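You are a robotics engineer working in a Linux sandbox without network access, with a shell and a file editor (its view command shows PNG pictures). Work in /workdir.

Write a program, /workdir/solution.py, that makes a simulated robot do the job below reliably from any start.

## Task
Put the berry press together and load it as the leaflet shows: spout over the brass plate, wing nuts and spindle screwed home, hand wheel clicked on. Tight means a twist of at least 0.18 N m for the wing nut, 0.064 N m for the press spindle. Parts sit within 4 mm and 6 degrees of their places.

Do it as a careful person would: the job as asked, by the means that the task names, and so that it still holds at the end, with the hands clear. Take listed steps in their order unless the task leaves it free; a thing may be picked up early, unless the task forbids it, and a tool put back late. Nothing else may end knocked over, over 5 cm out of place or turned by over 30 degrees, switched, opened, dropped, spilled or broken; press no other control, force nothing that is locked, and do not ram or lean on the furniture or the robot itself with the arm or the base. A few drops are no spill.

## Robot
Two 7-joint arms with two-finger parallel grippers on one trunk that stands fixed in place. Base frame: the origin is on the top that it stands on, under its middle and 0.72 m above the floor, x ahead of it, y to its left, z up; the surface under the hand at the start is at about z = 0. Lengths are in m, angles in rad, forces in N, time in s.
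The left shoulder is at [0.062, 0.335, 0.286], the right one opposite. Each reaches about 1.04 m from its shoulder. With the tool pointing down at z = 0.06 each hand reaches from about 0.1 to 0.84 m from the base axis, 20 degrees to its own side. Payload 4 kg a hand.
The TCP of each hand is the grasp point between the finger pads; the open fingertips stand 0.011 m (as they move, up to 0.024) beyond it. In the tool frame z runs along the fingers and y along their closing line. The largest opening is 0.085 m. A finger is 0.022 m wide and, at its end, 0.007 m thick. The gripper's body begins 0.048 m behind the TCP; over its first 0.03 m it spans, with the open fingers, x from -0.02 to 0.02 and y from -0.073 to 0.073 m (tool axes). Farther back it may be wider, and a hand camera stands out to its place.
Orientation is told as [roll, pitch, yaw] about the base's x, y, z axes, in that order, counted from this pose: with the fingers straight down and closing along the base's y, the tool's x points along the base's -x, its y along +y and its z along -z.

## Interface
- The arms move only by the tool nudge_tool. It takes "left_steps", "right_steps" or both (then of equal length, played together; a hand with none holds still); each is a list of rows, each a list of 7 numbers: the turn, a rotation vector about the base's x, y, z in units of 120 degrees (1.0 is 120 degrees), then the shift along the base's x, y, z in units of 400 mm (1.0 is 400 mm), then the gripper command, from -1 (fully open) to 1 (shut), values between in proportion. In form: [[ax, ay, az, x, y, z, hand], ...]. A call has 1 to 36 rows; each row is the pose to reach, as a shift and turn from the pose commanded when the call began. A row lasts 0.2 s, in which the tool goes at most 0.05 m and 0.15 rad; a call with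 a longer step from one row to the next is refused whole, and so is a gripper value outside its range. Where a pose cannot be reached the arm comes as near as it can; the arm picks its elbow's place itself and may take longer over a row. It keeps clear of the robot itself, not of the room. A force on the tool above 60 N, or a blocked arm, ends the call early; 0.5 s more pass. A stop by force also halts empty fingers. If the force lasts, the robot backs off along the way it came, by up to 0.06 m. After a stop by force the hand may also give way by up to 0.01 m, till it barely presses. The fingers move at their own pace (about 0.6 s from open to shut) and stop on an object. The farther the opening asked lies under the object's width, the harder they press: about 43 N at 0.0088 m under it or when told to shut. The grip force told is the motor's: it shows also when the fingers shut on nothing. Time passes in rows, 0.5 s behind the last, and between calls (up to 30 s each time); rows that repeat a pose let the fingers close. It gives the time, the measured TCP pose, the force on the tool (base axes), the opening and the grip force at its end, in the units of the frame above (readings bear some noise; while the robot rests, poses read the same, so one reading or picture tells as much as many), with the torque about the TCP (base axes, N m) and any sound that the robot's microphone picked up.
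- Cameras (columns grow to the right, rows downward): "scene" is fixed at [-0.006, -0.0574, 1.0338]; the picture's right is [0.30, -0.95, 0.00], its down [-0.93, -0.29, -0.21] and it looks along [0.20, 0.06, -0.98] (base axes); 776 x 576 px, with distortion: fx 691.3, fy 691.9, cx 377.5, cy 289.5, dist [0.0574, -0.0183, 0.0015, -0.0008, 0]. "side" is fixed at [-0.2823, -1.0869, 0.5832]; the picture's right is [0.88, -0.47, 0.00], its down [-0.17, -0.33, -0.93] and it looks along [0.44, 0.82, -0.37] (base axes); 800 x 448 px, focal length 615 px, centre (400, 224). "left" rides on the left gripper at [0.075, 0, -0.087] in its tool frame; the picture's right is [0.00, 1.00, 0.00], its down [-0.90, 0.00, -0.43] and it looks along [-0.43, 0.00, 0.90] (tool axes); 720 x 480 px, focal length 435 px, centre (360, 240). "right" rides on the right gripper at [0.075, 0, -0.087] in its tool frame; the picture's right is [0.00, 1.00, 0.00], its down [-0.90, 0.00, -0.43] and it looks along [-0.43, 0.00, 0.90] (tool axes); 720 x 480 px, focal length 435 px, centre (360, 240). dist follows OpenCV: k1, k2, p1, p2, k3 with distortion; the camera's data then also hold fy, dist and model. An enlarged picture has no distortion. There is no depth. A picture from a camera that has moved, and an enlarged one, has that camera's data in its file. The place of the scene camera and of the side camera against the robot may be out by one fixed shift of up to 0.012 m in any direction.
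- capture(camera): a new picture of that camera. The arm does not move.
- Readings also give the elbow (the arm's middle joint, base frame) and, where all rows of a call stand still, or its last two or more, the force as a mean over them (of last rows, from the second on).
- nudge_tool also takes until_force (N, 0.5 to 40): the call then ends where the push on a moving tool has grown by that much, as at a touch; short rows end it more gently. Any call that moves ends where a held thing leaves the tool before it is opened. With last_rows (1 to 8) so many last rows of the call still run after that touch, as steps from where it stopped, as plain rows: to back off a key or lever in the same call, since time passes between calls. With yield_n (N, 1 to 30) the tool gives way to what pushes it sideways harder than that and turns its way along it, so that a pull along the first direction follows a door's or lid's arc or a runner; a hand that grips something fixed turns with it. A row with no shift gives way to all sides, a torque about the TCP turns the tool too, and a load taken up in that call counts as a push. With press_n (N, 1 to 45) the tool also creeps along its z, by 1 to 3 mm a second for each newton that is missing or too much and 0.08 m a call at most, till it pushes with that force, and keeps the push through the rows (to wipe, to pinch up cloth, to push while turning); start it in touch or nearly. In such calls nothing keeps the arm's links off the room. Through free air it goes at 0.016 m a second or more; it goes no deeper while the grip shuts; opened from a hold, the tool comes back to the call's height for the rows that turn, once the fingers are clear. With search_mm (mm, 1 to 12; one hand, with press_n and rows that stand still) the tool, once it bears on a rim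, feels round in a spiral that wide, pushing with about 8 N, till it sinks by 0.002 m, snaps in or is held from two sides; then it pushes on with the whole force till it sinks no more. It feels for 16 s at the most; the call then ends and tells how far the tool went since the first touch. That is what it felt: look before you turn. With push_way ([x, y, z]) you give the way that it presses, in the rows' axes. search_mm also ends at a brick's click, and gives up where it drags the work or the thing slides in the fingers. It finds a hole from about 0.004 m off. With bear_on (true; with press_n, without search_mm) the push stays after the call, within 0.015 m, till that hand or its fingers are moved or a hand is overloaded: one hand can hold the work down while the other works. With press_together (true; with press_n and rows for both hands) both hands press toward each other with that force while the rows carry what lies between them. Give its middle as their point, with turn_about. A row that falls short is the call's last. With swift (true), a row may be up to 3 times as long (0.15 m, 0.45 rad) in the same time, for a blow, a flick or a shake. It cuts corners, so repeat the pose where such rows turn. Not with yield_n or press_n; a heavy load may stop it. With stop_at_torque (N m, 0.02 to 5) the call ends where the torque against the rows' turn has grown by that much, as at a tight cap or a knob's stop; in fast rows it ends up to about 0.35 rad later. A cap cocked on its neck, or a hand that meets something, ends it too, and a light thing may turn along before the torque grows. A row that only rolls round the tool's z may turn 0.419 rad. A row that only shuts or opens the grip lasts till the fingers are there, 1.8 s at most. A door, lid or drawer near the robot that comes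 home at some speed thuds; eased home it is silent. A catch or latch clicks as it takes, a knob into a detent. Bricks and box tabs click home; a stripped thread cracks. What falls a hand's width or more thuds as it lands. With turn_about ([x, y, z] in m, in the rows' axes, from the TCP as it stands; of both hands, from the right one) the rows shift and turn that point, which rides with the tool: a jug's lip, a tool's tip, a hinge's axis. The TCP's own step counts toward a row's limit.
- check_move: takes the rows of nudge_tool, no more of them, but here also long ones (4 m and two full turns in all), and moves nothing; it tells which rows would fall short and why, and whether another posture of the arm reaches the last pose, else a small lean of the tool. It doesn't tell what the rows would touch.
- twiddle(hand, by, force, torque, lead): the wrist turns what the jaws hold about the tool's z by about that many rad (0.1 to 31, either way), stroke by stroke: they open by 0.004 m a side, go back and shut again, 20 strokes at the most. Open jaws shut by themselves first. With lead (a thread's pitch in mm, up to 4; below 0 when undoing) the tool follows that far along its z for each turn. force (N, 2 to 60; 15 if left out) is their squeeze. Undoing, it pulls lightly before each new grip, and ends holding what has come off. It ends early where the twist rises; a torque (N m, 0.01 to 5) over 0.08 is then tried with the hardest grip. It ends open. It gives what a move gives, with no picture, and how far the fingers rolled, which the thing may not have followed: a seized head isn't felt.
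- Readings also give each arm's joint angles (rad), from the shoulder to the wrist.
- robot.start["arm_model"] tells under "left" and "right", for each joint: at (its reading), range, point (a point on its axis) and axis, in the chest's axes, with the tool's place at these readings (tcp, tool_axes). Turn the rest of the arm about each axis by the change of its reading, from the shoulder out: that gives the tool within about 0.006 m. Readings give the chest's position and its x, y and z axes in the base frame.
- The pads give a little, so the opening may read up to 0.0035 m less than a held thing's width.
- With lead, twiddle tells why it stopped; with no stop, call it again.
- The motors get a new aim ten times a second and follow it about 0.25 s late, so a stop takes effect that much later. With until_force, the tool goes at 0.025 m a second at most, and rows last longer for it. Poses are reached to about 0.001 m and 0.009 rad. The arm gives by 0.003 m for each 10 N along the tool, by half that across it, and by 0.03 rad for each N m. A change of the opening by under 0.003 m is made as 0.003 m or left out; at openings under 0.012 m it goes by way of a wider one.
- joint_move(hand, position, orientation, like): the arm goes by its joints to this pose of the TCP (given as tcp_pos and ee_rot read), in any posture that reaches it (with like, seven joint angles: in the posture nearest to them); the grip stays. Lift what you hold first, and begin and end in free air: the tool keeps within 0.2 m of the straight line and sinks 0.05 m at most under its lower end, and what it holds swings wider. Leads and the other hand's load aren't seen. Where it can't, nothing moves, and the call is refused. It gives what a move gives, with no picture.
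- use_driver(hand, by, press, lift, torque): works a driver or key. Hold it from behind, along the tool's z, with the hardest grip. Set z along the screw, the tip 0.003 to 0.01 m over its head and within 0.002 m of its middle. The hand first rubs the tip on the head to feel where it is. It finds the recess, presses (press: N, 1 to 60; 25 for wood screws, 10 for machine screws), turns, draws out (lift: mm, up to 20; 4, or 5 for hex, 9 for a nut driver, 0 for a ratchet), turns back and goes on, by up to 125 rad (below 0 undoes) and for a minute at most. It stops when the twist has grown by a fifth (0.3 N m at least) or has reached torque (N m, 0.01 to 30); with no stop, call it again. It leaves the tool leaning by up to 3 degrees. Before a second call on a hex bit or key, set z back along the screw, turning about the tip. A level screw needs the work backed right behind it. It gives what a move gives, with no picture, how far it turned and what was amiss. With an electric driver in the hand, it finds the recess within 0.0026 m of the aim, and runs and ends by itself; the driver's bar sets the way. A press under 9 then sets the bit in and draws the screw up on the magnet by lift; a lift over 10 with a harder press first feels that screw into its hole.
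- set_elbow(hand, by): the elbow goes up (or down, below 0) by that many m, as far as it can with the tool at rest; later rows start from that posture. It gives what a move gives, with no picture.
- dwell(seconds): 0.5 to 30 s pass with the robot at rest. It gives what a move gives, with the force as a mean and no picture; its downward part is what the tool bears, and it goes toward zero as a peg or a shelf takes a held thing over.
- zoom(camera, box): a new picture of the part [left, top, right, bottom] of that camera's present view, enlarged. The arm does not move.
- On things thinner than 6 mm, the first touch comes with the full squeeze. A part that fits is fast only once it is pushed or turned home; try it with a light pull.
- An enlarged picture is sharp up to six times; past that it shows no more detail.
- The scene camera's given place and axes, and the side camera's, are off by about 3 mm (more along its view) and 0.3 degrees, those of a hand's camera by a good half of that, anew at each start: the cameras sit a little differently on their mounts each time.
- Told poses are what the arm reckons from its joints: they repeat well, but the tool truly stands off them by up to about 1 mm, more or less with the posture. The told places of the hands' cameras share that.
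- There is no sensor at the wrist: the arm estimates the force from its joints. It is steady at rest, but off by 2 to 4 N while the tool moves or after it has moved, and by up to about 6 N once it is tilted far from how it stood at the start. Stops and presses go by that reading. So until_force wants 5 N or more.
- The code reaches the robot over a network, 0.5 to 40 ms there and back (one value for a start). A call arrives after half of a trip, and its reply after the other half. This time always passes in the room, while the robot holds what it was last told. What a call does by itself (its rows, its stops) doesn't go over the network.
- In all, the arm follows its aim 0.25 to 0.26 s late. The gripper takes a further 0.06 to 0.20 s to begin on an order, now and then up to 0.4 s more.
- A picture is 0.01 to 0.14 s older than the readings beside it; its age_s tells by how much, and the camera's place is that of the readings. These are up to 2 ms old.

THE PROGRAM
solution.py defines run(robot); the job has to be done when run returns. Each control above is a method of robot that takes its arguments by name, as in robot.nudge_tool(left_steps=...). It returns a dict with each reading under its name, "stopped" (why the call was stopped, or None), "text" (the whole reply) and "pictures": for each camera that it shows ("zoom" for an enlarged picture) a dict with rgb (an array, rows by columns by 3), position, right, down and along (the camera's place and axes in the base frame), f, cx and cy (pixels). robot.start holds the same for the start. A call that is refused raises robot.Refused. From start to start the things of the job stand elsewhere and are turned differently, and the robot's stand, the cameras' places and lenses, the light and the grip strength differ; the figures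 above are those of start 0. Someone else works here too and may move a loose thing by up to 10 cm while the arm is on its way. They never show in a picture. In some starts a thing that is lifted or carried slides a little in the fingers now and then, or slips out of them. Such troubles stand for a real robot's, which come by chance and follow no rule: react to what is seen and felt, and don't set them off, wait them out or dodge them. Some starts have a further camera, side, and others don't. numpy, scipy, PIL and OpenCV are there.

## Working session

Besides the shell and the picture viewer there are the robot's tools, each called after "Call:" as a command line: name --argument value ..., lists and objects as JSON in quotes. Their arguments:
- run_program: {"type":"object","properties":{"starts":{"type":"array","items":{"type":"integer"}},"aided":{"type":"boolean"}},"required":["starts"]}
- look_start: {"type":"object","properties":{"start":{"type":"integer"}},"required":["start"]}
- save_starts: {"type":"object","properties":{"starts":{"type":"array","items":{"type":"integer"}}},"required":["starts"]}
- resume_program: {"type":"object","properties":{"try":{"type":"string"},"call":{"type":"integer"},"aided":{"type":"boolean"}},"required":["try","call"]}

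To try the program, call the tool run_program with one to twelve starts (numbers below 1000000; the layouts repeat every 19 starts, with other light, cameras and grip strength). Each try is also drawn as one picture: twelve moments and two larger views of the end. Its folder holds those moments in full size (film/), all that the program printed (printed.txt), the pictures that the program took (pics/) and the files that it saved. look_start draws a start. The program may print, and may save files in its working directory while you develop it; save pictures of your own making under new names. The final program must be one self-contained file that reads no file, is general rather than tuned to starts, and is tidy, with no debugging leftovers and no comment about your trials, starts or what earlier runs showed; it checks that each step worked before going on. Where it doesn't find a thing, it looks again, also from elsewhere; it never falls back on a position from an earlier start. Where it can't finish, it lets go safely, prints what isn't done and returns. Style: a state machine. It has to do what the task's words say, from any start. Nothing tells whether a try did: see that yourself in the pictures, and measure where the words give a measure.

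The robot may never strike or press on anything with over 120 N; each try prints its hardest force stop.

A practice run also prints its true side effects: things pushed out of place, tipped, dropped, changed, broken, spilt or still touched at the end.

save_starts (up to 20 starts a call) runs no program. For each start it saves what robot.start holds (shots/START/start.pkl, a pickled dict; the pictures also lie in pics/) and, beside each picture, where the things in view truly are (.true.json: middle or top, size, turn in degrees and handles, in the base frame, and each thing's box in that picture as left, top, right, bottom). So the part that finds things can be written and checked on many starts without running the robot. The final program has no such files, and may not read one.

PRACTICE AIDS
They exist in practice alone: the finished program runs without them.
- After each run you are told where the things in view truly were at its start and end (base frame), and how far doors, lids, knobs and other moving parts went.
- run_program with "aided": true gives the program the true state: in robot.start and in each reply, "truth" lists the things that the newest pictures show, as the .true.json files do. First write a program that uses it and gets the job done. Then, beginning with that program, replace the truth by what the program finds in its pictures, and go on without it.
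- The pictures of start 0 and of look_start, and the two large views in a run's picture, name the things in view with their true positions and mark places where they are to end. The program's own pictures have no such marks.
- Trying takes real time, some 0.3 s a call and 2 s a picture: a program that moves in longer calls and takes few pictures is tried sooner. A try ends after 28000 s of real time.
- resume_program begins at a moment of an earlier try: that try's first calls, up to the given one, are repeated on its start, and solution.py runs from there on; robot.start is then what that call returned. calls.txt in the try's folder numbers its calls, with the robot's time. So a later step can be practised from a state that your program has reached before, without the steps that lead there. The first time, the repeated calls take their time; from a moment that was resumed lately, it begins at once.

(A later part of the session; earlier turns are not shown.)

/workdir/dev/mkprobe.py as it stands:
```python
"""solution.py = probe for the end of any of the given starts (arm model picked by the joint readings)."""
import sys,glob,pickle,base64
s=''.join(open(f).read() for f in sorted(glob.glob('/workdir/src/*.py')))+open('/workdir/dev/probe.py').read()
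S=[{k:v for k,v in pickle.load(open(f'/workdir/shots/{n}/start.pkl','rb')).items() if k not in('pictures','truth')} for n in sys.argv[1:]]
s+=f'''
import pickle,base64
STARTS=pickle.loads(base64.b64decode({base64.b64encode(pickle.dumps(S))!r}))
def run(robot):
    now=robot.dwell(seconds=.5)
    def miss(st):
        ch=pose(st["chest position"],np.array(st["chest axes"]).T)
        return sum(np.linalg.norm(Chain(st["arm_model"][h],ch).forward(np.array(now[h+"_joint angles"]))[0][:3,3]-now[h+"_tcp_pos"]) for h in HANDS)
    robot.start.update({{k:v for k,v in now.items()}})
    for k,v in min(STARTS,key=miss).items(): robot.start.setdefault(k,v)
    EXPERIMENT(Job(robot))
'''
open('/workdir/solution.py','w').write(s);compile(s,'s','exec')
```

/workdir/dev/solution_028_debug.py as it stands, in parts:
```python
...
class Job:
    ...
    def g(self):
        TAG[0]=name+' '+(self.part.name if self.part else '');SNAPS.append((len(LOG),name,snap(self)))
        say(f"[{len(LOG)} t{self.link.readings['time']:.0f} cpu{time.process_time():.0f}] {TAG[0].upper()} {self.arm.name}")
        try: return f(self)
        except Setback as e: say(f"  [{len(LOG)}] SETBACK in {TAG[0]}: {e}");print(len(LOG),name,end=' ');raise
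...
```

Call:
resume_program --try "047_start126" --call 676 --aided true

```text
start 126: the program ran to its end; ended at 1085 s after 88 calls; force stops 0; side effects: none; picture: runs/057_start126/film.png
truly, at the start (base frame, m): press foot middle [0.28, -0.023, 0.07], turned 79.0 degrees; juice pan middle [0.431, 0.179, 0.022], turned -147.0 degrees; strainer plate middle [0.258, 0.162, 0.017], turned 28.0 degrees; slatted cage middle [0.213, 0.318, 0.037], turned 100.0 degrees; berry pouch middle [0.176, -0.224, 0.018], turned 169.0 degrees; press plate middle [0.167, -0.414, 0.012], turned 9.0 degrees; thrust block middle [0.187, -0.306, 0.011], turned -77.0 degrees; press yoke middle [0.342, -0.295, 0.019], turned -90.0 degrees; wing nut middle [0.391, -0.209, 0.02], turned -45.0 degrees; wing nut middle [0.456, -0.243, 0.02], turned -142.0 degrees; press spindle middle [0.352, -0.169, 0.015], turned 47.0 degrees; hand wheel middle [0.5, 0.325, 0.019], turned 148.0 degrees; berry press leaflet middle [0.621, -0.02, 0.133], turned -90.0 degrees; left berry press parts board middle [0.365, 0.229, 0.005], turned -92.0 degrees; right berry press parts board middle [0.357, -0.295, 0.019], turned -90.0 degrees
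truly, at the end (base frame, m): press foot middle [0.28, -0.023, 0.07], turned 79.0 degrees; juice pan middle [0.285, -0.024, 0.026], turned 83.0 degrees; strainer plate middle [0.273, -0.022, 0.025], turned 8.0 degrees; slatted cage middle [0.273, -0.022, 0.052], turned -177.0 degrees; berry pouch middle [0.272, -0.021, 0.05], turned -177.0 degrees; press plate middle [0.274, -0.021, 0.08], turned 129.0 degrees; thrust block middle [0.273, -0.022, 0.089], turned -144.0 degrees; press yoke middle [0.273, -0.021, 0.121], turned -101.0 degrees; wing nut middle [0.286, 0.046, 0.133], turned 153.0 degrees; wing nut middle [0.259, -0.089, 0.133], turned -32.0 degrees; press spindle middle [0.273, -0.021, 0.137], turned 125.0 degrees; hand wheel middle [0.273, -0.021, 0.169], turned 44.0 degrees; left berry press parts board middle [0.365, 0.229, 0.005], turned -92.0 degrees; berry press leaflet middle [0.621, -0.02, 0.133], turned -90.0 degrees; right berry press parts board middle [0.357, -0.295, 0.019], turned -90.0 degrees
wing nut -0.04/0.00:0 -0.08/0.00:0 0.09/0.07:0 0.46/0.67:1 1.18/-0.37:1
wing nut -0.06/0.00:0 -0.03/0.00:0 0.18/0.00:0 0.43/0.57:0 0.47/0.60:3
hand wheel 0.13/0.43:0 0.21/0.33:0 0.18/0.43:0 0.36/0.60:0
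heard
```

Call:
resume_program --try "047_start127" --call 774 --aided true

```text
start 127: the program ran to its end; ended at 1226 s after 87 calls; force stops 0; side effects: none; picture: runs/058_start127/film.png
truly, at the start (base frame, m): press foot middle [0.402, -0.087, 0.07], turned 94.0 degrees; juice pan middle [0.422, 0.139, 0.022], turned -147.0 degrees; strainer plate middle [0.187, 0.208, 0.013], turned -1.0 degrees; slatted cage middle [0.239, 0.338, 0.036], turned 25.0 degrees; berry pouch middle [0.167, -0.301, 0.018], turned 3.0 degrees; press plate middle [0.252, -0.386, 0.022], turned 64.0 degrees; thrust block middle [0.236, -0.48, 0.016], turned -47.0 degrees; press yoke middle [0.374, -0.374, 0.019], turned -69.0 degrees; wing nut middle [0.524, -0.41, 0.007], turned -86.0 degrees; wing nut middle [0.484, -0.242, 0.02], turned -154.0 degrees; press spindle middle [0.52, -0.34, 0.016], turned 45.0 degrees; hand wheel middle [0.396, 0.317, 0.016], turned -167.0 degrees; berry press leaflet middle [0.622, -0.08, 0.133], turned -90.0 degrees; right berry press parts board middle [0.357, -0.345, 0.019], turned -90.0 degrees; left berry press parts board middle [0.356, 0.189, 0.005], turned -92.0 degrees
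truly, at the end (base frame, m): press foot middle [0.402, -0.087, 0.07], turned 94.0 degrees; juice pan middle [0.409, -0.086, 0.026], turned 93.0 degrees; strainer plate middle [0.397, -0.088, 0.025], turned 22.0 degrees; slatted cage middle [0.398, -0.088, 0.052], turned -45.0 degrees; berry pouch middle [0.395, -0.087, 0.05], turned -121.0 degrees; press plate middle [0.397, -0.087, 0.08], turned 123.0 degrees; thrust block middle [0.397, -0.087, 0.089], turned 69.0 degrees; press yoke middle [0.396, -0.087, 0.121], turned 94.0 degrees; wing nut middle [0.4, -0.156, 0.133], turned 52.0 degrees; wing nut middle [0.39, -0.018, 0.133], turned 53.0 degrees; press spindle middle [0.396, -0.087, 0.137], turned 122.0 degrees; hand wheel middle [0.396, -0.087, 0.169], turned -7.0 degrees; berry press leaflet middle [0.622, -0.08, 0.133], turned -90.0 degrees; right berry press parts board middle [0.357, -0.345, 0.019], turned -90.0 degrees; left berry press parts board middle [0.356, 0.189, 0.005], turned -92.0 degrees
wing nut -0.04/0.00:0 -0.07/-0.30:0 0.09/0.00:0 0.46/0.43:1 0.83/0.73:3
wing nut -0.04/0.00:0 -0.04/0.00:0 0.14/0.27:0 0.49/0.63:0 0.96/0.87:2
hand wheel 0.33/0.47:0 0.23/0.50:0 0.15/0.43:0 0.12/0.07:0
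heard
```

```bash
cd /workdir; cp dev/final_048.py solution.py
```

```text
(no output)
```

```bash
cd /workdir; python dev/mkprobe.py 123 124 125 126 127 128 129 130 131 132 133 134
```

```text
(no output)
```

Call:
resume_program --try "047_start128" --call 859 --aided true

```text
start 128: the program ran to its end; ended at 1321 s after 88 calls; force stops 0; side effects: none; picture: runs/059_start128/film.png
truly, at the start (base frame, m): press foot middle [0.308, -0.041, 0.07], turned 160.0 degrees; juice pan middle [0.413, 0.173, 0.022], turned -148.0 degrees; strainer plate middle [0.202, 0.167, 0.017], turned 163.0 degrees; slatted cage middle [0.196, 0.356, 0.035], turned -128.0 degrees; berry pouch middle [0.181, -0.192, 0.018], turned 83.0 degrees; press plate middle [0.172, -0.4, 0.012], turned 38.0 degrees; thrust block middle [0.276, -0.36, 0.021], turned -80.0 degrees; press yoke middle [0.397, -0.424, 0.017], turned 12.0 degrees; wing nut middle [0.38, -0.335, 0.02], turned 135.0 degrees; wing nut middle [0.488, -0.353, 0.02], turned -101.0 degrees; press spindle middle [0.368, -0.147, 0.011], turned 123.0 degrees; hand wheel middle [0.404, 0.355, 0.015], turned -2.0 degrees; berry press leaflet middle [0.626, -0.035, 0.133], turned -91.0 degrees; left berry press parts board middle [0.348, 0.225, 0.005], turned -93.0 degrees; right berry press parts board middle [0.357, -0.295, 0.019], turned -90.0 degrees
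truly, at the end (base frame, m): press foot middle [0.308, -0.041, 0.07], turned 160.0 degrees; juice pan middle [0.31, -0.035, 0.026], turned 161.0 degrees; strainer plate middle [0.305, -0.047, 0.025], turned 125.0 degrees; slatted cage middle [0.305, -0.047, 0.052], turned -88.0 degrees; berry pouch middle [0.304, -0.047, 0.05], turned 104.0 degrees; press plate middle [0.306, -0.046, 0.08], turned 137.0 degrees; thrust block middle [0.306, -0.046, 0.089], turned -70.0 degrees; press yoke middle [0.306, -0.047, 0.121], turned -20.0 degrees; wing nut middle [0.24, -0.024, 0.133], turned -13.0 degrees; wing nut middle [0.37, -0.071, 0.133], turned 44.0 degrees; press spindle middle [0.306, -0.047, 0.137], turned -173.0 degrees; hand wheel middle [0.496, 0.384, 0.009], turned 17.0 degrees; left berry press parts board middle [0.348, 0.225, 0.005], turned -93.0 degrees; right berry press parts board middle [0.357, -0.295, 0.019], turned -90.0 degrees
wing nut -0.01/0.00:0 -0.04/0.00:0 0.10/0.00:0 0.56/0.60:0 0.89/1.03:1
wing nut 0.02/0.00:0 -0.05/0.00:0 0.16/0.00:0 0.49/0.40:0 0.76/0.87:2
hand wheel -0.01/0.00:0 0.00/0.00:0 0.00/0.00:0 0.00/0.00:0
heard
```

Call:
resume_program --try "047_start129" --call 766 --aided true

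```text
start 129: the program ran to its end; ended at 1190 s after 87 calls; force stops 0; side effects: none; picture: runs/060_start129/film.png
truly, at the start (base frame, m): press foot middle [0.373, -0.041, 0.07], turned -80.0 degrees; juice pan middle [0.431, 0.192, 0.022], turned -144.0 degrees; strainer plate middle [0.209, 0.194, 0.015], turned 24.0 degrees; slatted cage middle [0.253, 0.349, 0.04], turned -132.0 degrees; berry pouch middle [0.172, -0.284, 0.018], turned -171.0 degrees; press plate middle [0.269, -0.309, 0.022], turned -89.0 degrees; thrust block middle [0.235, -0.457, 0.011], turned 169.0 degrees; press yoke middle [0.349, -0.299, 0.019], turned -89.0 degrees; wing nut middle [0.469, -0.27, 0.02], turned 66.0 degrees; wing nut middle [0.388, -0.179, 0.02], turned -3.0 degrees; press spindle middle [0.51, -0.34, 0.015], turned 44.0 degrees; hand wheel middle [0.368, 0.326, 0.019], turned 142.0 degrees; berry press leaflet middle [0.622, -0.03, 0.133], turned -90.0 degrees; left berry press parts board middle [0.363, 0.239, 0.005], turned -89.0 degrees; right berry press parts board middle [0.364, -0.299, 0.019], turned -89.0 degrees
truly, at the end (base frame, m): press foot middle [0.373, -0.041, 0.07], turned -80.0 degrees; juice pan middle [0.367, -0.042, 0.026], turned -80.0 degrees; strainer plate middle [0.379, -0.039, 0.025], turned -19.0 degrees; slatted cage middle [0.38, -0.04, 0.052], turned 178.0 degrees; berry pouch middle [0.379, -0.04, 0.05], turned 112.0 degrees; press plate middle [0.381, -0.038, 0.08], turned -19.0 degrees; thrust block middle [0.381, -0.038, 0.089], turned -75.0 degrees; press yoke middle [0.38, -0.039, 0.121], turned -80.0 degrees; wing nut middle [0.391, -0.108, 0.133], turned -136.0 degrees; wing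 nut middle [0.368, 0.028, 0.133], turned -123.0 degrees; press spindle middle [0.38, -0.039, 0.137], turned -38.0 degrees; hand wheel middle [0.38, -0.039, 0.169], turned 72.0 degrees; berry press leaflet middle [0.622, -0.03, 0.133], turned -90.0 degrees; right berry press parts board middle [0.364, -0.299, 0.019], turned -89.0 degrees; left berry press parts board middle [0.363, 0.239, 0.005], turned -89.0 degrees
wing nut 0.01/0.00:0 0.02/0.00:0 0.10/0.17:0 0.46/0.67:0 0.85/1.07:2
wing nut -0.02/0.00:0 -0.09/0.00:0 0.21/0.27:0 0.39/0.60:0 0.77/0.93:2
hand wheel 0.09/0.37:0 0.33/0.60:0 0.06/0.37:0 0.03/0.17:0
heard
```

Call:
resume_program --try "047_start130" --call 687 --aided true

```text
start 130: the program ran to its end; ended at 1058 s after 88 calls; force stops 0; side effects: none; picture: runs/061_start130/film.png
truly, at the start (base frame, m): press foot middle [0.351, -0.021, 0.07], turned -100.0 degrees; juice pan middle [0.419, 0.188, 0.022], turned -149.0 degrees; strainer plate middle [0.241, 0.171, 0.017], turned 71.0 degrees; slatted cage middle [0.231, 0.374, 0.036], turned -118.0 degrees; berry pouch middle [0.163, -0.208, 0.018], turned 63.0 degrees; press plate middle [0.262, -0.303, 0.022], turned -90.0 degrees; thrust block middle [0.231, -0.374, 0.021], turned 147.0 degrees; press yoke middle [0.356, -0.326, 0.019], turned -98.0 degrees; wing nut middle [0.365, -0.151, 0.008], turned 9.0 degrees; wing nut middle [0.484, -0.248, 0.02], turned 64.0 degrees; press spindle middle [0.463, -0.361, 0.022], turned 111.0 degrees; hand wheel middle [0.494, 0.317, 0.019], turned -96.0 degrees; berry press leaflet middle [0.621, -0.056, 0.133], turned -89.0 degrees; right berry press parts board middle [0.357, -0.295, 0.019], turned -90.0 degrees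; left berry press parts board middle [0.355, 0.241, 0.005], turned -94.0 degrees
truly, at the end (base frame, m): press foot middle [0.351, -0.021, 0.07], turned -100.0 degrees; juice pan middle [0.345, -0.021, 0.026], turned -101.0 degrees; strainer plate middle [0.357, -0.023, 0.025], turned 52.0 degrees; slatted cage middle [0.358, -0.023, 0.052], turned 145.0 degrees; berry pouch middle [0.358, -0.022, 0.05], turned 76.0 degrees; press plate middle [0.358, -0.022, 0.08], turned -47.0 degrees; thrust block middle [0.358, -0.022, 0.089], turned -143.0 degrees; press yoke middle [0.358, -0.023, 0.121], turned -100.0 degrees; wing nut middle [0.346, -0.091, 0.133], turned 34.0 degrees; wing nut middle [0.37, 0.045, 0.133], turned 144.0 degrees; press spindle middle [0.358, -0.023, 0.137], turned 70.0 degrees; hand wheel middle [0.358, -0.023, 0.169], turned 139.0 degrees; berry press leaflet middle [0.621, -0.056, 0.133], turned -89.0 degrees; left berry press parts board middle [0.355, 0.241, 0.005], turned -94.0 degrees; right berry press parts board middle [0.357, -0.295, 0.019], turned -90.0 degrees
wing nut -0.01/0.00:0 -0.02/0.00:0 0.20/0.00:0 0.48/0.57:0 0.80/1.17:1
wing nut -0.08/-0.13:0 -0.01/0.00:0 0.15/0.00:0 0.50/0.57:1 0.74/0.87:2
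hand wheel 0.18/0.07:0 0.11/0.37:0 0.22/0.33:0 0.36/0.70:0
heard
```

Call:
resume_program --try "047_start131" --call 893 --aided true

```text
start 131: the program ran to its end; ended at 1435 s after 87 calls; force stops 0; side effects: none; picture: runs/062_start131/film.png
truly, at the start (base frame, m): press foot middle [0.343, -0.052, 0.07], turned 79.0 degrees; juice pan middle [0.408, 0.144, 0.022], turned 58.0 degrees; strainer plate middle [0.2, 0.186, 0.014], turned -155.0 degrees; slatted cage middle [0.221, 0.366, 0.036], turned 4.0 degrees; berry pouch middle [0.17, -0.275, 0.018], turned -2.0 degrees; press plate middle [0.272, -0.297, 0.022], turned -89.0 degrees; thrust block middle [0.27, -0.402, 0.021], turned 139.0 degrees; press yoke middle [0.352, -0.288, 0.019], turned -89.0 degrees; wing nut middle [0.472, -0.195, 0.02], turned 86.0 degrees; wing nut middle [0.389, -0.404, 0.02], turned -130.0 degrees; press spindle middle [0.414, -0.348, 0.021], turned 76.0 degrees; hand wheel middle [0.46, 0.281, 0.019], turned -138.0 degrees; berry press leaflet middle [0.622, -0.03, 0.133], turned -90.0 degrees; left berry press parts board middle [0.358, 0.225, 0.005], turned -92.0 degrees; right berry press parts board middle [0.367, -0.288, 0.019], turned -89.0 degrees
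truly, at the end (base frame, m): press foot middle [0.343, -0.052, 0.07], turned 79.0 degrees; juice pan middle [0.348, -0.054, 0.026], turned 79.0 degrees; strainer plate middle [0.334, -0.051, 0.025], turned -178.0 degrees; slatted cage middle [0.335, -0.051, 0.052], turned -90.0 degrees; berry pouch middle [0.335, -0.051, 0.05], turned -123.0 degrees; press plate middle [0.336, -0.05, 0.08], turned -56.0 degrees; thrust block middle [0.337, -0.05, 0.089], turned -149.0 degrees; press yoke middle [0.336, -0.051, 0.121], turned -101.0 degrees; wing nut middle [0.323, -0.118, 0.133], turned 123.0 degrees; wing nut middle [0.349, 0.017, 0.133], turned -37.0 degrees; press spindle middle [0.336, -0.051, 0.137], turned 142.0 degrees; hand wheel middle [0.336, -0.051, 0.169], turned 144.0 degrees; berry press leaflet middle [0.624, -0.03, 0.133], turned -89.0 degrees; right berry press parts board middle [0.367, -0.288, 0.019], turned -89.0 degrees; left berry press parts board middle [0.358, 0.225, 0.005], turned -92.0 degrees
wing nut -0.07/0.07:0 -0.02/0.00:0 0.21/0.13:0 0.42/0.63:1 1.14/1.03:1
wing nut -0.15/0.00:0 -0.04/0.03:0 0.05/0.27:0 0.41/0.47:1 0.89/-0.07:2
hand wheel 0.17/0.17:0 0.19/0.17:0 0.15/0.43:0 0.41/0.50:0
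heard
```

Call:
resume_program --try "047_start132" --call 703 --aided true

```text
start 132: the program ran to its end; ended at 1104 s after 87 calls; force stops 0; side effects: none; picture: runs/063_start132/film.png
truly, at the start (base frame, m): press foot middle [0.247, 0.06, 0.07], turned -113.0 degrees; juice pan middle [0.431, 0.281, 0.022], turned -144.0 degrees; strainer plate middle [0.212, 0.246, 0.015], turned -24.0 degrees; slatted cage middle [0.208, 0.416, 0.037], turned 159.0 degrees; berry pouch middle [0.198, -0.123, 0.023], turned 46.0 degrees; press plate middle [0.262, -0.203, 0.022], turned -90.0 degrees; thrust block middle [0.22, -0.279, 0.021], turned -20.0 degrees; press yoke middle [0.351, -0.322, 0.018], turned 84.0 degrees; wing nut middle [0.434, -0.337, 0.007], turned 16.0 degrees; wing nut middle [0.462, -0.225, 0.02], turned 159.0 degrees; press spindle middle [0.346, -0.151, 0.021], turned 36.0 degrees; hand wheel middle [0.344, 0.438, 0.019], turned 121.0 degrees; berry press leaflet middle [0.622, 0.07, 0.133], turned -90.0 degrees; right berry press parts board middle [0.357, -0.195, 0.019], turned -90.0 degrees; left berry press parts board middle [0.362, 0.327, 0.005], turned -89.0 degrees
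truly, at the end (base frame, m): press foot middle [0.247, 0.06, 0.07], turned -113.0 degrees; juice pan middle [0.242, 0.064, 0.026], turned -113.0 degrees; strainer plate middle [0.254, 0.058, 0.025], turned 32.0 degrees; slatted cage middle [0.255, 0.059, 0.052], turned 33.0 degrees; berry pouch middle [0.253, 0.057, 0.05], turned 58.0 degrees; press plate middle [0.256, 0.058, 0.08], turned -63.0 degrees; thrust block middle [0.256, 0.058, 0.089], turned -17.0 degrees; press yoke middle [0.253, 0.057, 0.121], turned 67.0 degrees; wing nut middle [0.28, 0.121, 0.133], turned -126.0 degrees; wing nut middle [0.227, -0.006, 0.133], turned -109.0 degrees; press spindle middle [0.253, 0.057, 0.137], turned 28.0 degrees; hand wheel middle [0.253, 0.057, 0.169], turned 18.0 degrees; right berry press parts board middle [0.357, -0.195, 0.019], turned -90.0 degrees; left berry press parts board middle [0.362, 0.327, 0.005], turned -89.0 degrees; berry press leaflet middle [0.622, 0.07, 0.133], turned -90.0 degrees
wing nut 0.07/0.00:0 -0.08/0.07:0 0.11/0.30:0 0.37/0.40:0 0.92/0.90:1
wing nut -0.02/0.07:0 -0.10/-0.30:0 0.15/0.00:0 0.53/0.63:0 0.72/0.93:1
hand wheel 0.23/0.40:0 0.21/0.67:0 0.24/0.17:0 0.14/0.30:0
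heard
```

Call:
resume_program --try "047_start133" --call 945 --aided true

```text
start 133: the program ran to its end; ended at 1482 s after 88 calls; force stops 0; side effects: none; picture: runs/064_start133/film.png
truly, at the start (base frame, m): press foot middle [0.298, -0.034, 0.07], turned -92.0 degrees; juice pan middle [0.364, 0.184, 0.022], turned 174.0 degrees; strainer plate middle [0.209, 0.131, 0.015], turned -17.0 degrees; slatted cage middle [0.215, 0.292, 0.04], turned 26.0 degrees; berry pouch middle [0.214, -0.212, 0.025], turned 1.0 degrees; press plate middle [0.168, -0.3, 0.012], turned -87.0 degrees; thrust block middle [0.244, -0.31, 0.021], turned 135.0 degrees; press yoke middle [0.392, -0.249, 0.019], turned 172.0 degrees; wing nut middle [0.313, -0.422, 0.02], turned 4.0 degrees; wing nut middle [0.392, -0.19, 0.01], turned -52.0 degrees; press spindle middle [0.476, -0.336, 0.017], turned -22.0 degrees; hand wheel middle [0.486, 0.251, 0.019], turned 1.0 degrees; berry press leaflet middle [0.623, -0.021, 0.133], turned -90.0 degrees; left berry press parts board middle [0.355, 0.239, 0.005], turned -88.0 degrees; right berry press parts board middle [0.344, -0.315, 0.019], turned -103.0 degrees
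truly, at the end (base frame, m): press foot middle [0.298, -0.033, 0.07], turned -92.0 degrees; juice pan middle [0.292, -0.034, 0.026], turned -92.0 degrees; strainer plate middle [0.305, -0.034, 0.025], turned -42.0 degrees; slatted cage middle [0.305, -0.034, 0.052], turned 55.0 degrees; berry pouch middle [0.304, -0.034, 0.05], turned -25.0 degrees; press plate middle [0.305, -0.034, 0.08], turned -155.0 degrees; thrust block middle [0.305, -0.033, 0.089], turned -173.0 degrees; press yoke middle [0.305, -0.033, 0.121], turned -92.0 degrees; wing nut middle [0.303, -0.103, 0.133], turned -138.0 degrees; wing nut middle [0.307, 0.035, 0.133], turned 63.0 degrees; press spindle middle [0.305, -0.033, 0.137], turned 46.0 degrees; hand wheel middle [0.305, -0.033, 0.169], turned -87.0 degrees; berry press leaflet middle [0.623, -0.021, 0.133], turned -90.0 degrees; left berry press parts board middle [0.355, 0.239, 0.005], turned -88.0 degrees; right berry press parts board middle [0.344, -0.315, 0.019], turned -103.0 degrees
wing nut -0.04/0.00:0 -0.05/0.00:0 0.13/0.00:0 0.57/0.63:1 0.88/0.83:2
wing nut -0.03/-0.03:-1 -0.13/0.03:-1 0.10/0.00:-1 0.59/0.63:-1 0.78/0.07:1
hand wheel 0.29/0.53:0 0.28/0.50:0 0.23/0.43:0 0.14/0.00:0
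heard
```

```bash
cd /workdir; cp dev/final_048.py solution.py; cmp solution.py runs/047_start123/solution.py && echo "solution.py is the tested file"
```

```text
solution.py is the tested file
```

View /workdir/runs/047_start131/film.png

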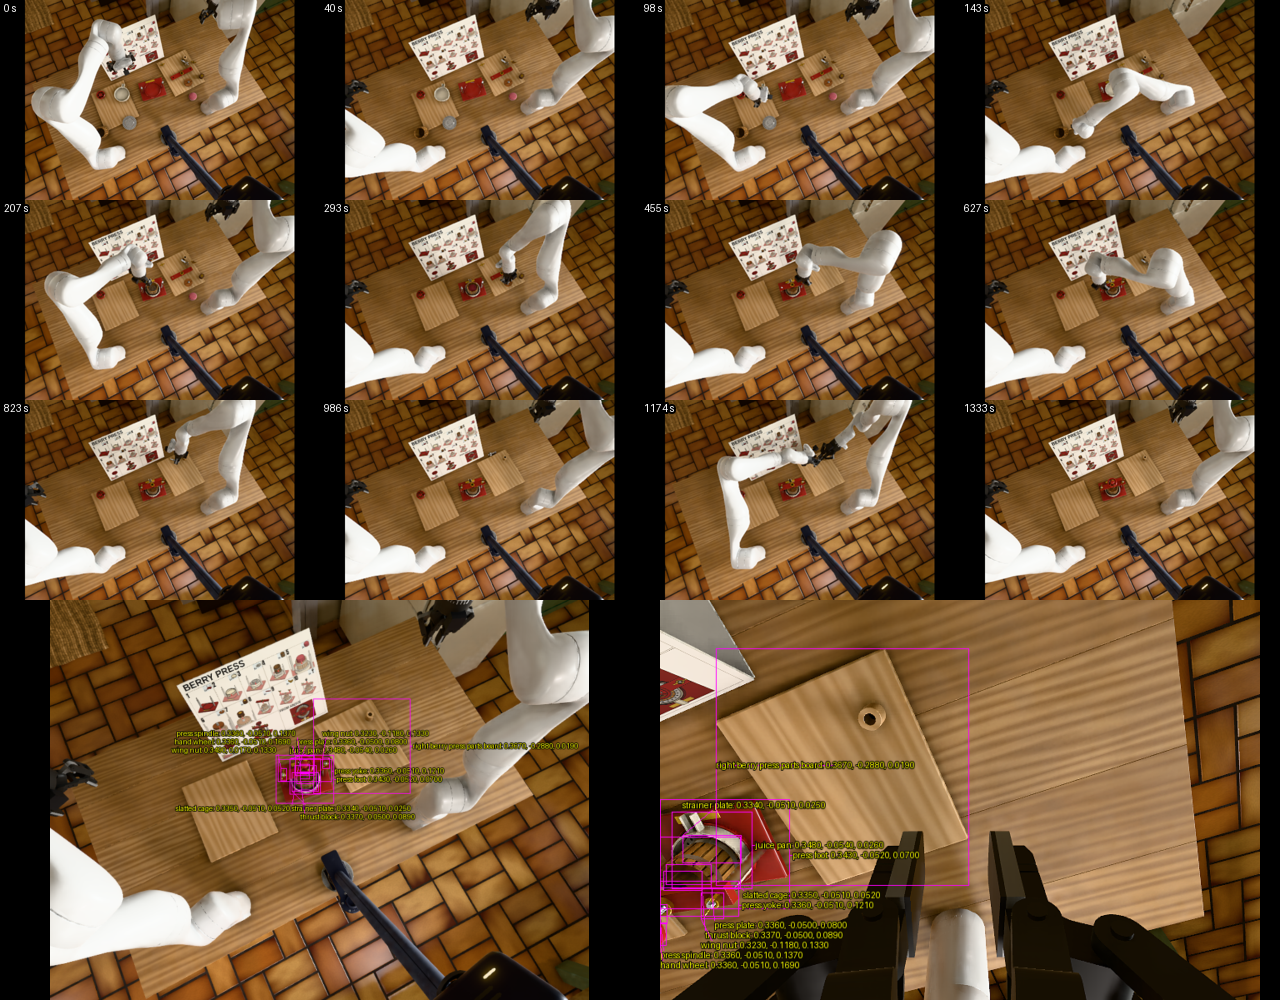

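```bash
cd /workdir; cp dev/probe.py dev/probe_all.py; python - <<'E'
s=open('dev/probe.py').read()
i=s.index('    todo=');j=s.index('\n',i)
s=s[:i]+"    todo=[(t,.169,44,(.1,.2,.3,.3,.3,.3)) for t in T if t['name']=='press spindle'];print([(t['name'],t['centre']) for t in T if t['name']=='hand wheel'])"+s[j:]
open('dev/probe.py','w').write(s)
E
python dev/mkprobe.py 128; ls runs/047_start131/film; python - <<'E'
L=[l.split() for l in open('/workdir/runs/047_start131/calls.txt')]
ab={'nudge_tool':'n','check_move':'c','zoom':'z','capture':'P','joint_move':'J'}
p=0;out=''
for i,(n,t,_,c) in enumerate(L):
    t=float(t)
    if i%30==0: out+=f"\n{n} t{t:.0f}: "
    out+=ab[c]+(f"{t-p:.1f}" if c in('nudge_tool','joint_move') or t-p>2 else '')+' ';p=t
print(out[out.index('\n511 '):out.index('\n811 ')])
E
ls runs/047_start131/pics | grep -E "(left|right).png" | tr '\n' ' '
```

```text
00_0s.png
01_40s.png
02_98s.png
03_143s.png
04_207s.png
05_293s.png
06_455s.png
07_627s.png
08_823s.png
09_986s.png
10_1174s.png
11_1333s.png

511 t705: n1.2 n3.2 n1.1 n1.0 n1.1 n0.7 n1.1 n0.9 n1.2 n0.9 n1.1 n1.1 c n5.6 z z n1.6 z z c12.4 n3.5 J5.2 c n3.3 z z n1.8 z z c 
541 t758: n4.9 c n2.5 z n1.6 z c13.3 n1.1 n2.1 z n2.8 n1.6 z n2.2 c n5.1 z c n4.5 n4.3 z n1.4 z n1.5 n1.9 z n3.1 n0.9 c n4.3 
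571 t817: n3.9 c n5.8 n2.2 n1.0 n0.9 c n3.3 c n3.8 z z n1.8 z z c n5.0 c n3.1 z n1.6 z c4.6 n1.3 n1.6 z n2.7 n1.1 z n2.2 
601 t862: c n2.7 n0.7 n0.9 c n2.5 n1.5 c n1.7 P c n2.1 P c n2.1 P c n2.5 P c n2.7 z n2.2 z c n4.1 n0.8 c n1.7 P 
631 t891: c n2.8 P c n2.3 P c n2.3 P c n3.9 z n2.9 z c30.0 n4.6 J4.0 c n3.3 z z n1.8 z z c n2.7 z n1.6 z c10.7 
661 t967: n1.3 n4.5 n2.5 n5.0 n1.1 c n5.1 n1.3 c n1.7 P c n2.3 P c n2.1 P c n3.0 P c n1.8 z n2.2 z c n4.1 J4.0 n0.8 c 
691 t1011: n1.8 P c n3.2 P c n2.3 P c n2.3 P c n3.3 z n2.2 z c30.0 n1.5 z z n1.9 z z c n4.1 c n2.6 z n1.5 z 
721 t1078: c9.5 n1.1 n4.9 z n2.7 n1.6 z n2.1 c n2.1 z c n5.1 z n1.3 z n1.4 n1.8 z n3.0 n1.3 c n5.1 c n5.1 n2.9 n0.9 n0.9 c n2.6 
751 t1126: c n3.8 z z n1.9 z z c n5.7 c n3.1 z n1.7 z c3.3 n1.4 n1.6 z n2.7 n1.0 z n2.1 c n4.7 z c n4.9 z n1.3 z 
781 t1169: n1.5 n1.9 z n3.2 n1.4 z n1.6 n1.1 c n4.0 z c n7.3 z n1.3 P n3.5 n4.9 n3.5 n1.5 n0.8 n0.7 n3.4 n3.1 n1.0 n1.2 n0.9 n0.9 n0.9 n1.3 
000_left.png 000_right.png 017_right.png 021_right.png 024_right.png 027_right.png 036_left.png 040_left.png 043_left.png 047_left.png 075_left.png 118_right.png 158_left.png 189_left.png 256_right.png 286_right.png 323_right.png 357_right.png 473_right.png 660_right.png 663_right.png 666_right.png 669_right.png 680_left.png 683_left.png 686_left.png 689_left.png 723_right.png 726_right.png 729_right.png 732_right.png 744_left.png 747_left.png 750_left.png 753_left.png 851_left.png 923_left.png 
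```

Call:
resume_program --try "047_start128" --call 859 --aided true

```text
start 128: the program ran to its end; ended at 1257 s after 38 calls; force stops 0; side effects: none; picture: runs/065_start128/film.png
truly, at the start (base frame, m): press foot middle [0.308, -0.041, 0.07], turned 160.0 degrees; juice pan middle [0.413, 0.173, 0.022], turned -148.0 degrees; strainer plate middle [0.202, 0.167, 0.017], turned 163.0 degrees; slatted cage middle [0.196, 0.356, 0.035], turned -128.0 degrees; berry pouch middle [0.181, -0.192, 0.018], turned 83.0 degrees; press plate middle [0.172, -0.4, 0.012], turned 38.0 degrees; thrust block middle [0.276, -0.36, 0.021], turned -80.0 degrees; press yoke middle [0.397, -0.424, 0.017], turned 12.0 degrees; wing nut middle [0.38, -0.335, 0.02], turned 135.0 degrees; wing nut middle [0.488, -0.353, 0.02], turned -101.0 degrees; press spindle middle [0.368, -0.147, 0.011], turned 123.0 degrees; hand wheel middle [0.404, 0.355, 0.015], turned -2.0 degrees; berry press leaflet middle [0.626, -0.035, 0.133], turned -91.0 degrees; left berry press parts board middle [0.348, 0.225, 0.005], turned -93.0 degrees; right berry press parts board middle [0.357, -0.295, 0.019], turned -90.0 degrees
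truly, at the end (base frame, m): press foot middle [0.308, -0.041, 0.07], turned 160.0 degrees; juice pan middle [0.31, -0.035, 0.026], turned 161.0 degrees; strainer plate middle [0.305, -0.047, 0.025], turned 126.0 degrees; slatted cage middle [0.305, -0.047, 0.052], turned -88.0 degrees; berry pouch middle [0.304, -0.048, 0.05], turned 105.0 degrees; press plate middle [0.306, -0.046, 0.08], turned 137.0 degrees; thrust block middle [0.306, -0.047, 0.089], turned -70.0 degrees; press yoke middle [0.306, -0.047, 0.121], turned -20.0 degrees; wing nut middle [0.241, -0.024, 0.133], turned -12.0 degrees; wing nut middle [0.37, -0.071, 0.133], turned 46.0 degrees; press spindle middle [0.306, -0.047, 0.137], turned -173.0 degrees; hand wheel middle [0.496, 0.384, 0.009], turned 17.0 degrees; berry press leaflet middle [0.626, -0.035, 0.133], turned -91.0 degrees; right berry press parts board middle [0.357, -0.295, 0.019], turned -90.0 degrees; left berry press parts board middle [0.348, 0.225, 0.005], turned -93.0 degrees
[('hand wheel', [0.496, 0.384, 0.009])]
press spindle 0.63/0.93:0 0.35/0.60:0 0.39/0.30:0 0.29/0.57:0 0.18/0.33:0 0.45/0.37:0
heard
```

```bash
cd /workdir; cp dev/final_048.py solution.py; cmp solution.py runs/047_start123/solution.py && echo "solution.py is the tested file"
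```

```text
solution.py is the tested file
```

```bash
cd /workdir; python - <<'E'
import cv2,glob,numpy as np
F=sorted(glob.glob('runs/047_start131/film/*.png'));a=cv2.imread(F[1],0);h,w=a.shape
m=np.zeros_like(a);k=w/539
cv2.fillPoly(m,[np.int32(np.array([[135,88],[258,35],[272,108],[172,152]])*k)],255)
p=cv2.goodFeaturesToTrack(a,150,.02,4,mask=m)
for f in F[2:]:
    q,ok,e=cv2.calcOpticalFlowPyrLK(a,cv2.imread(f,0),p,None,winSize=(11,11),maxLevel=1);g=(ok>0)&(e<12)
    print(f[-14:],g.sum(),np.median((q-p)[g],0).round(2))
E
python - <<'E'
import ast,re,collections
s=open('/workdir/solution.py').read();t=ast.parse(s)
names=[n.name for n in ast.walk(t) if isinstance(n,(ast.FunctionDef,ast.ClassDef))]+[x.id for n in ast.walk(t) if isinstance(n,ast.Assign) for g in n.targets for x in ast.walk(g) if isinstance(x,ast.Name) and x.id.isupper()]
c=collections.Counter(re.findall(r'\w+',s));print('used once:',[n for n in set(names) if c[n]==1 and n.upper() not in c.keys()-{n}])
print([l for l in s.split('\n') if re.search(r'truth|\bopen\(|pickle|debug|imwrite|TODO|trial|earlier run|start \d',l,re.I)], max(map(len,s.split('\n'))))
E
cmp solution.py runs/047_start134/solution.py && echo "tested file in place"
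```

```text
ilm/02_98s.png 142 [ 0. -0.]
lm/03_143s.png 76 [ 0.   -0.02]
lm/04_207s.png 80 [-0.  0.]
lm/05_293s.png 90 [-0.01 -0.02]
lm/06_455s.png 104 [ 0.   -0.03]
lm/07_627s.png 64 [ 0.01 -0.08]
lm/08_823s.png 55 [ 0.   -0.01]
lm/09_986s.png 143 [-0.38 -0.62]
m/10_1174s.png 2 [-0.45 -0.13]
m/11_1333s.png 145 [-0.4  -0.59]
used once: []
[] 120
tested file in place
```

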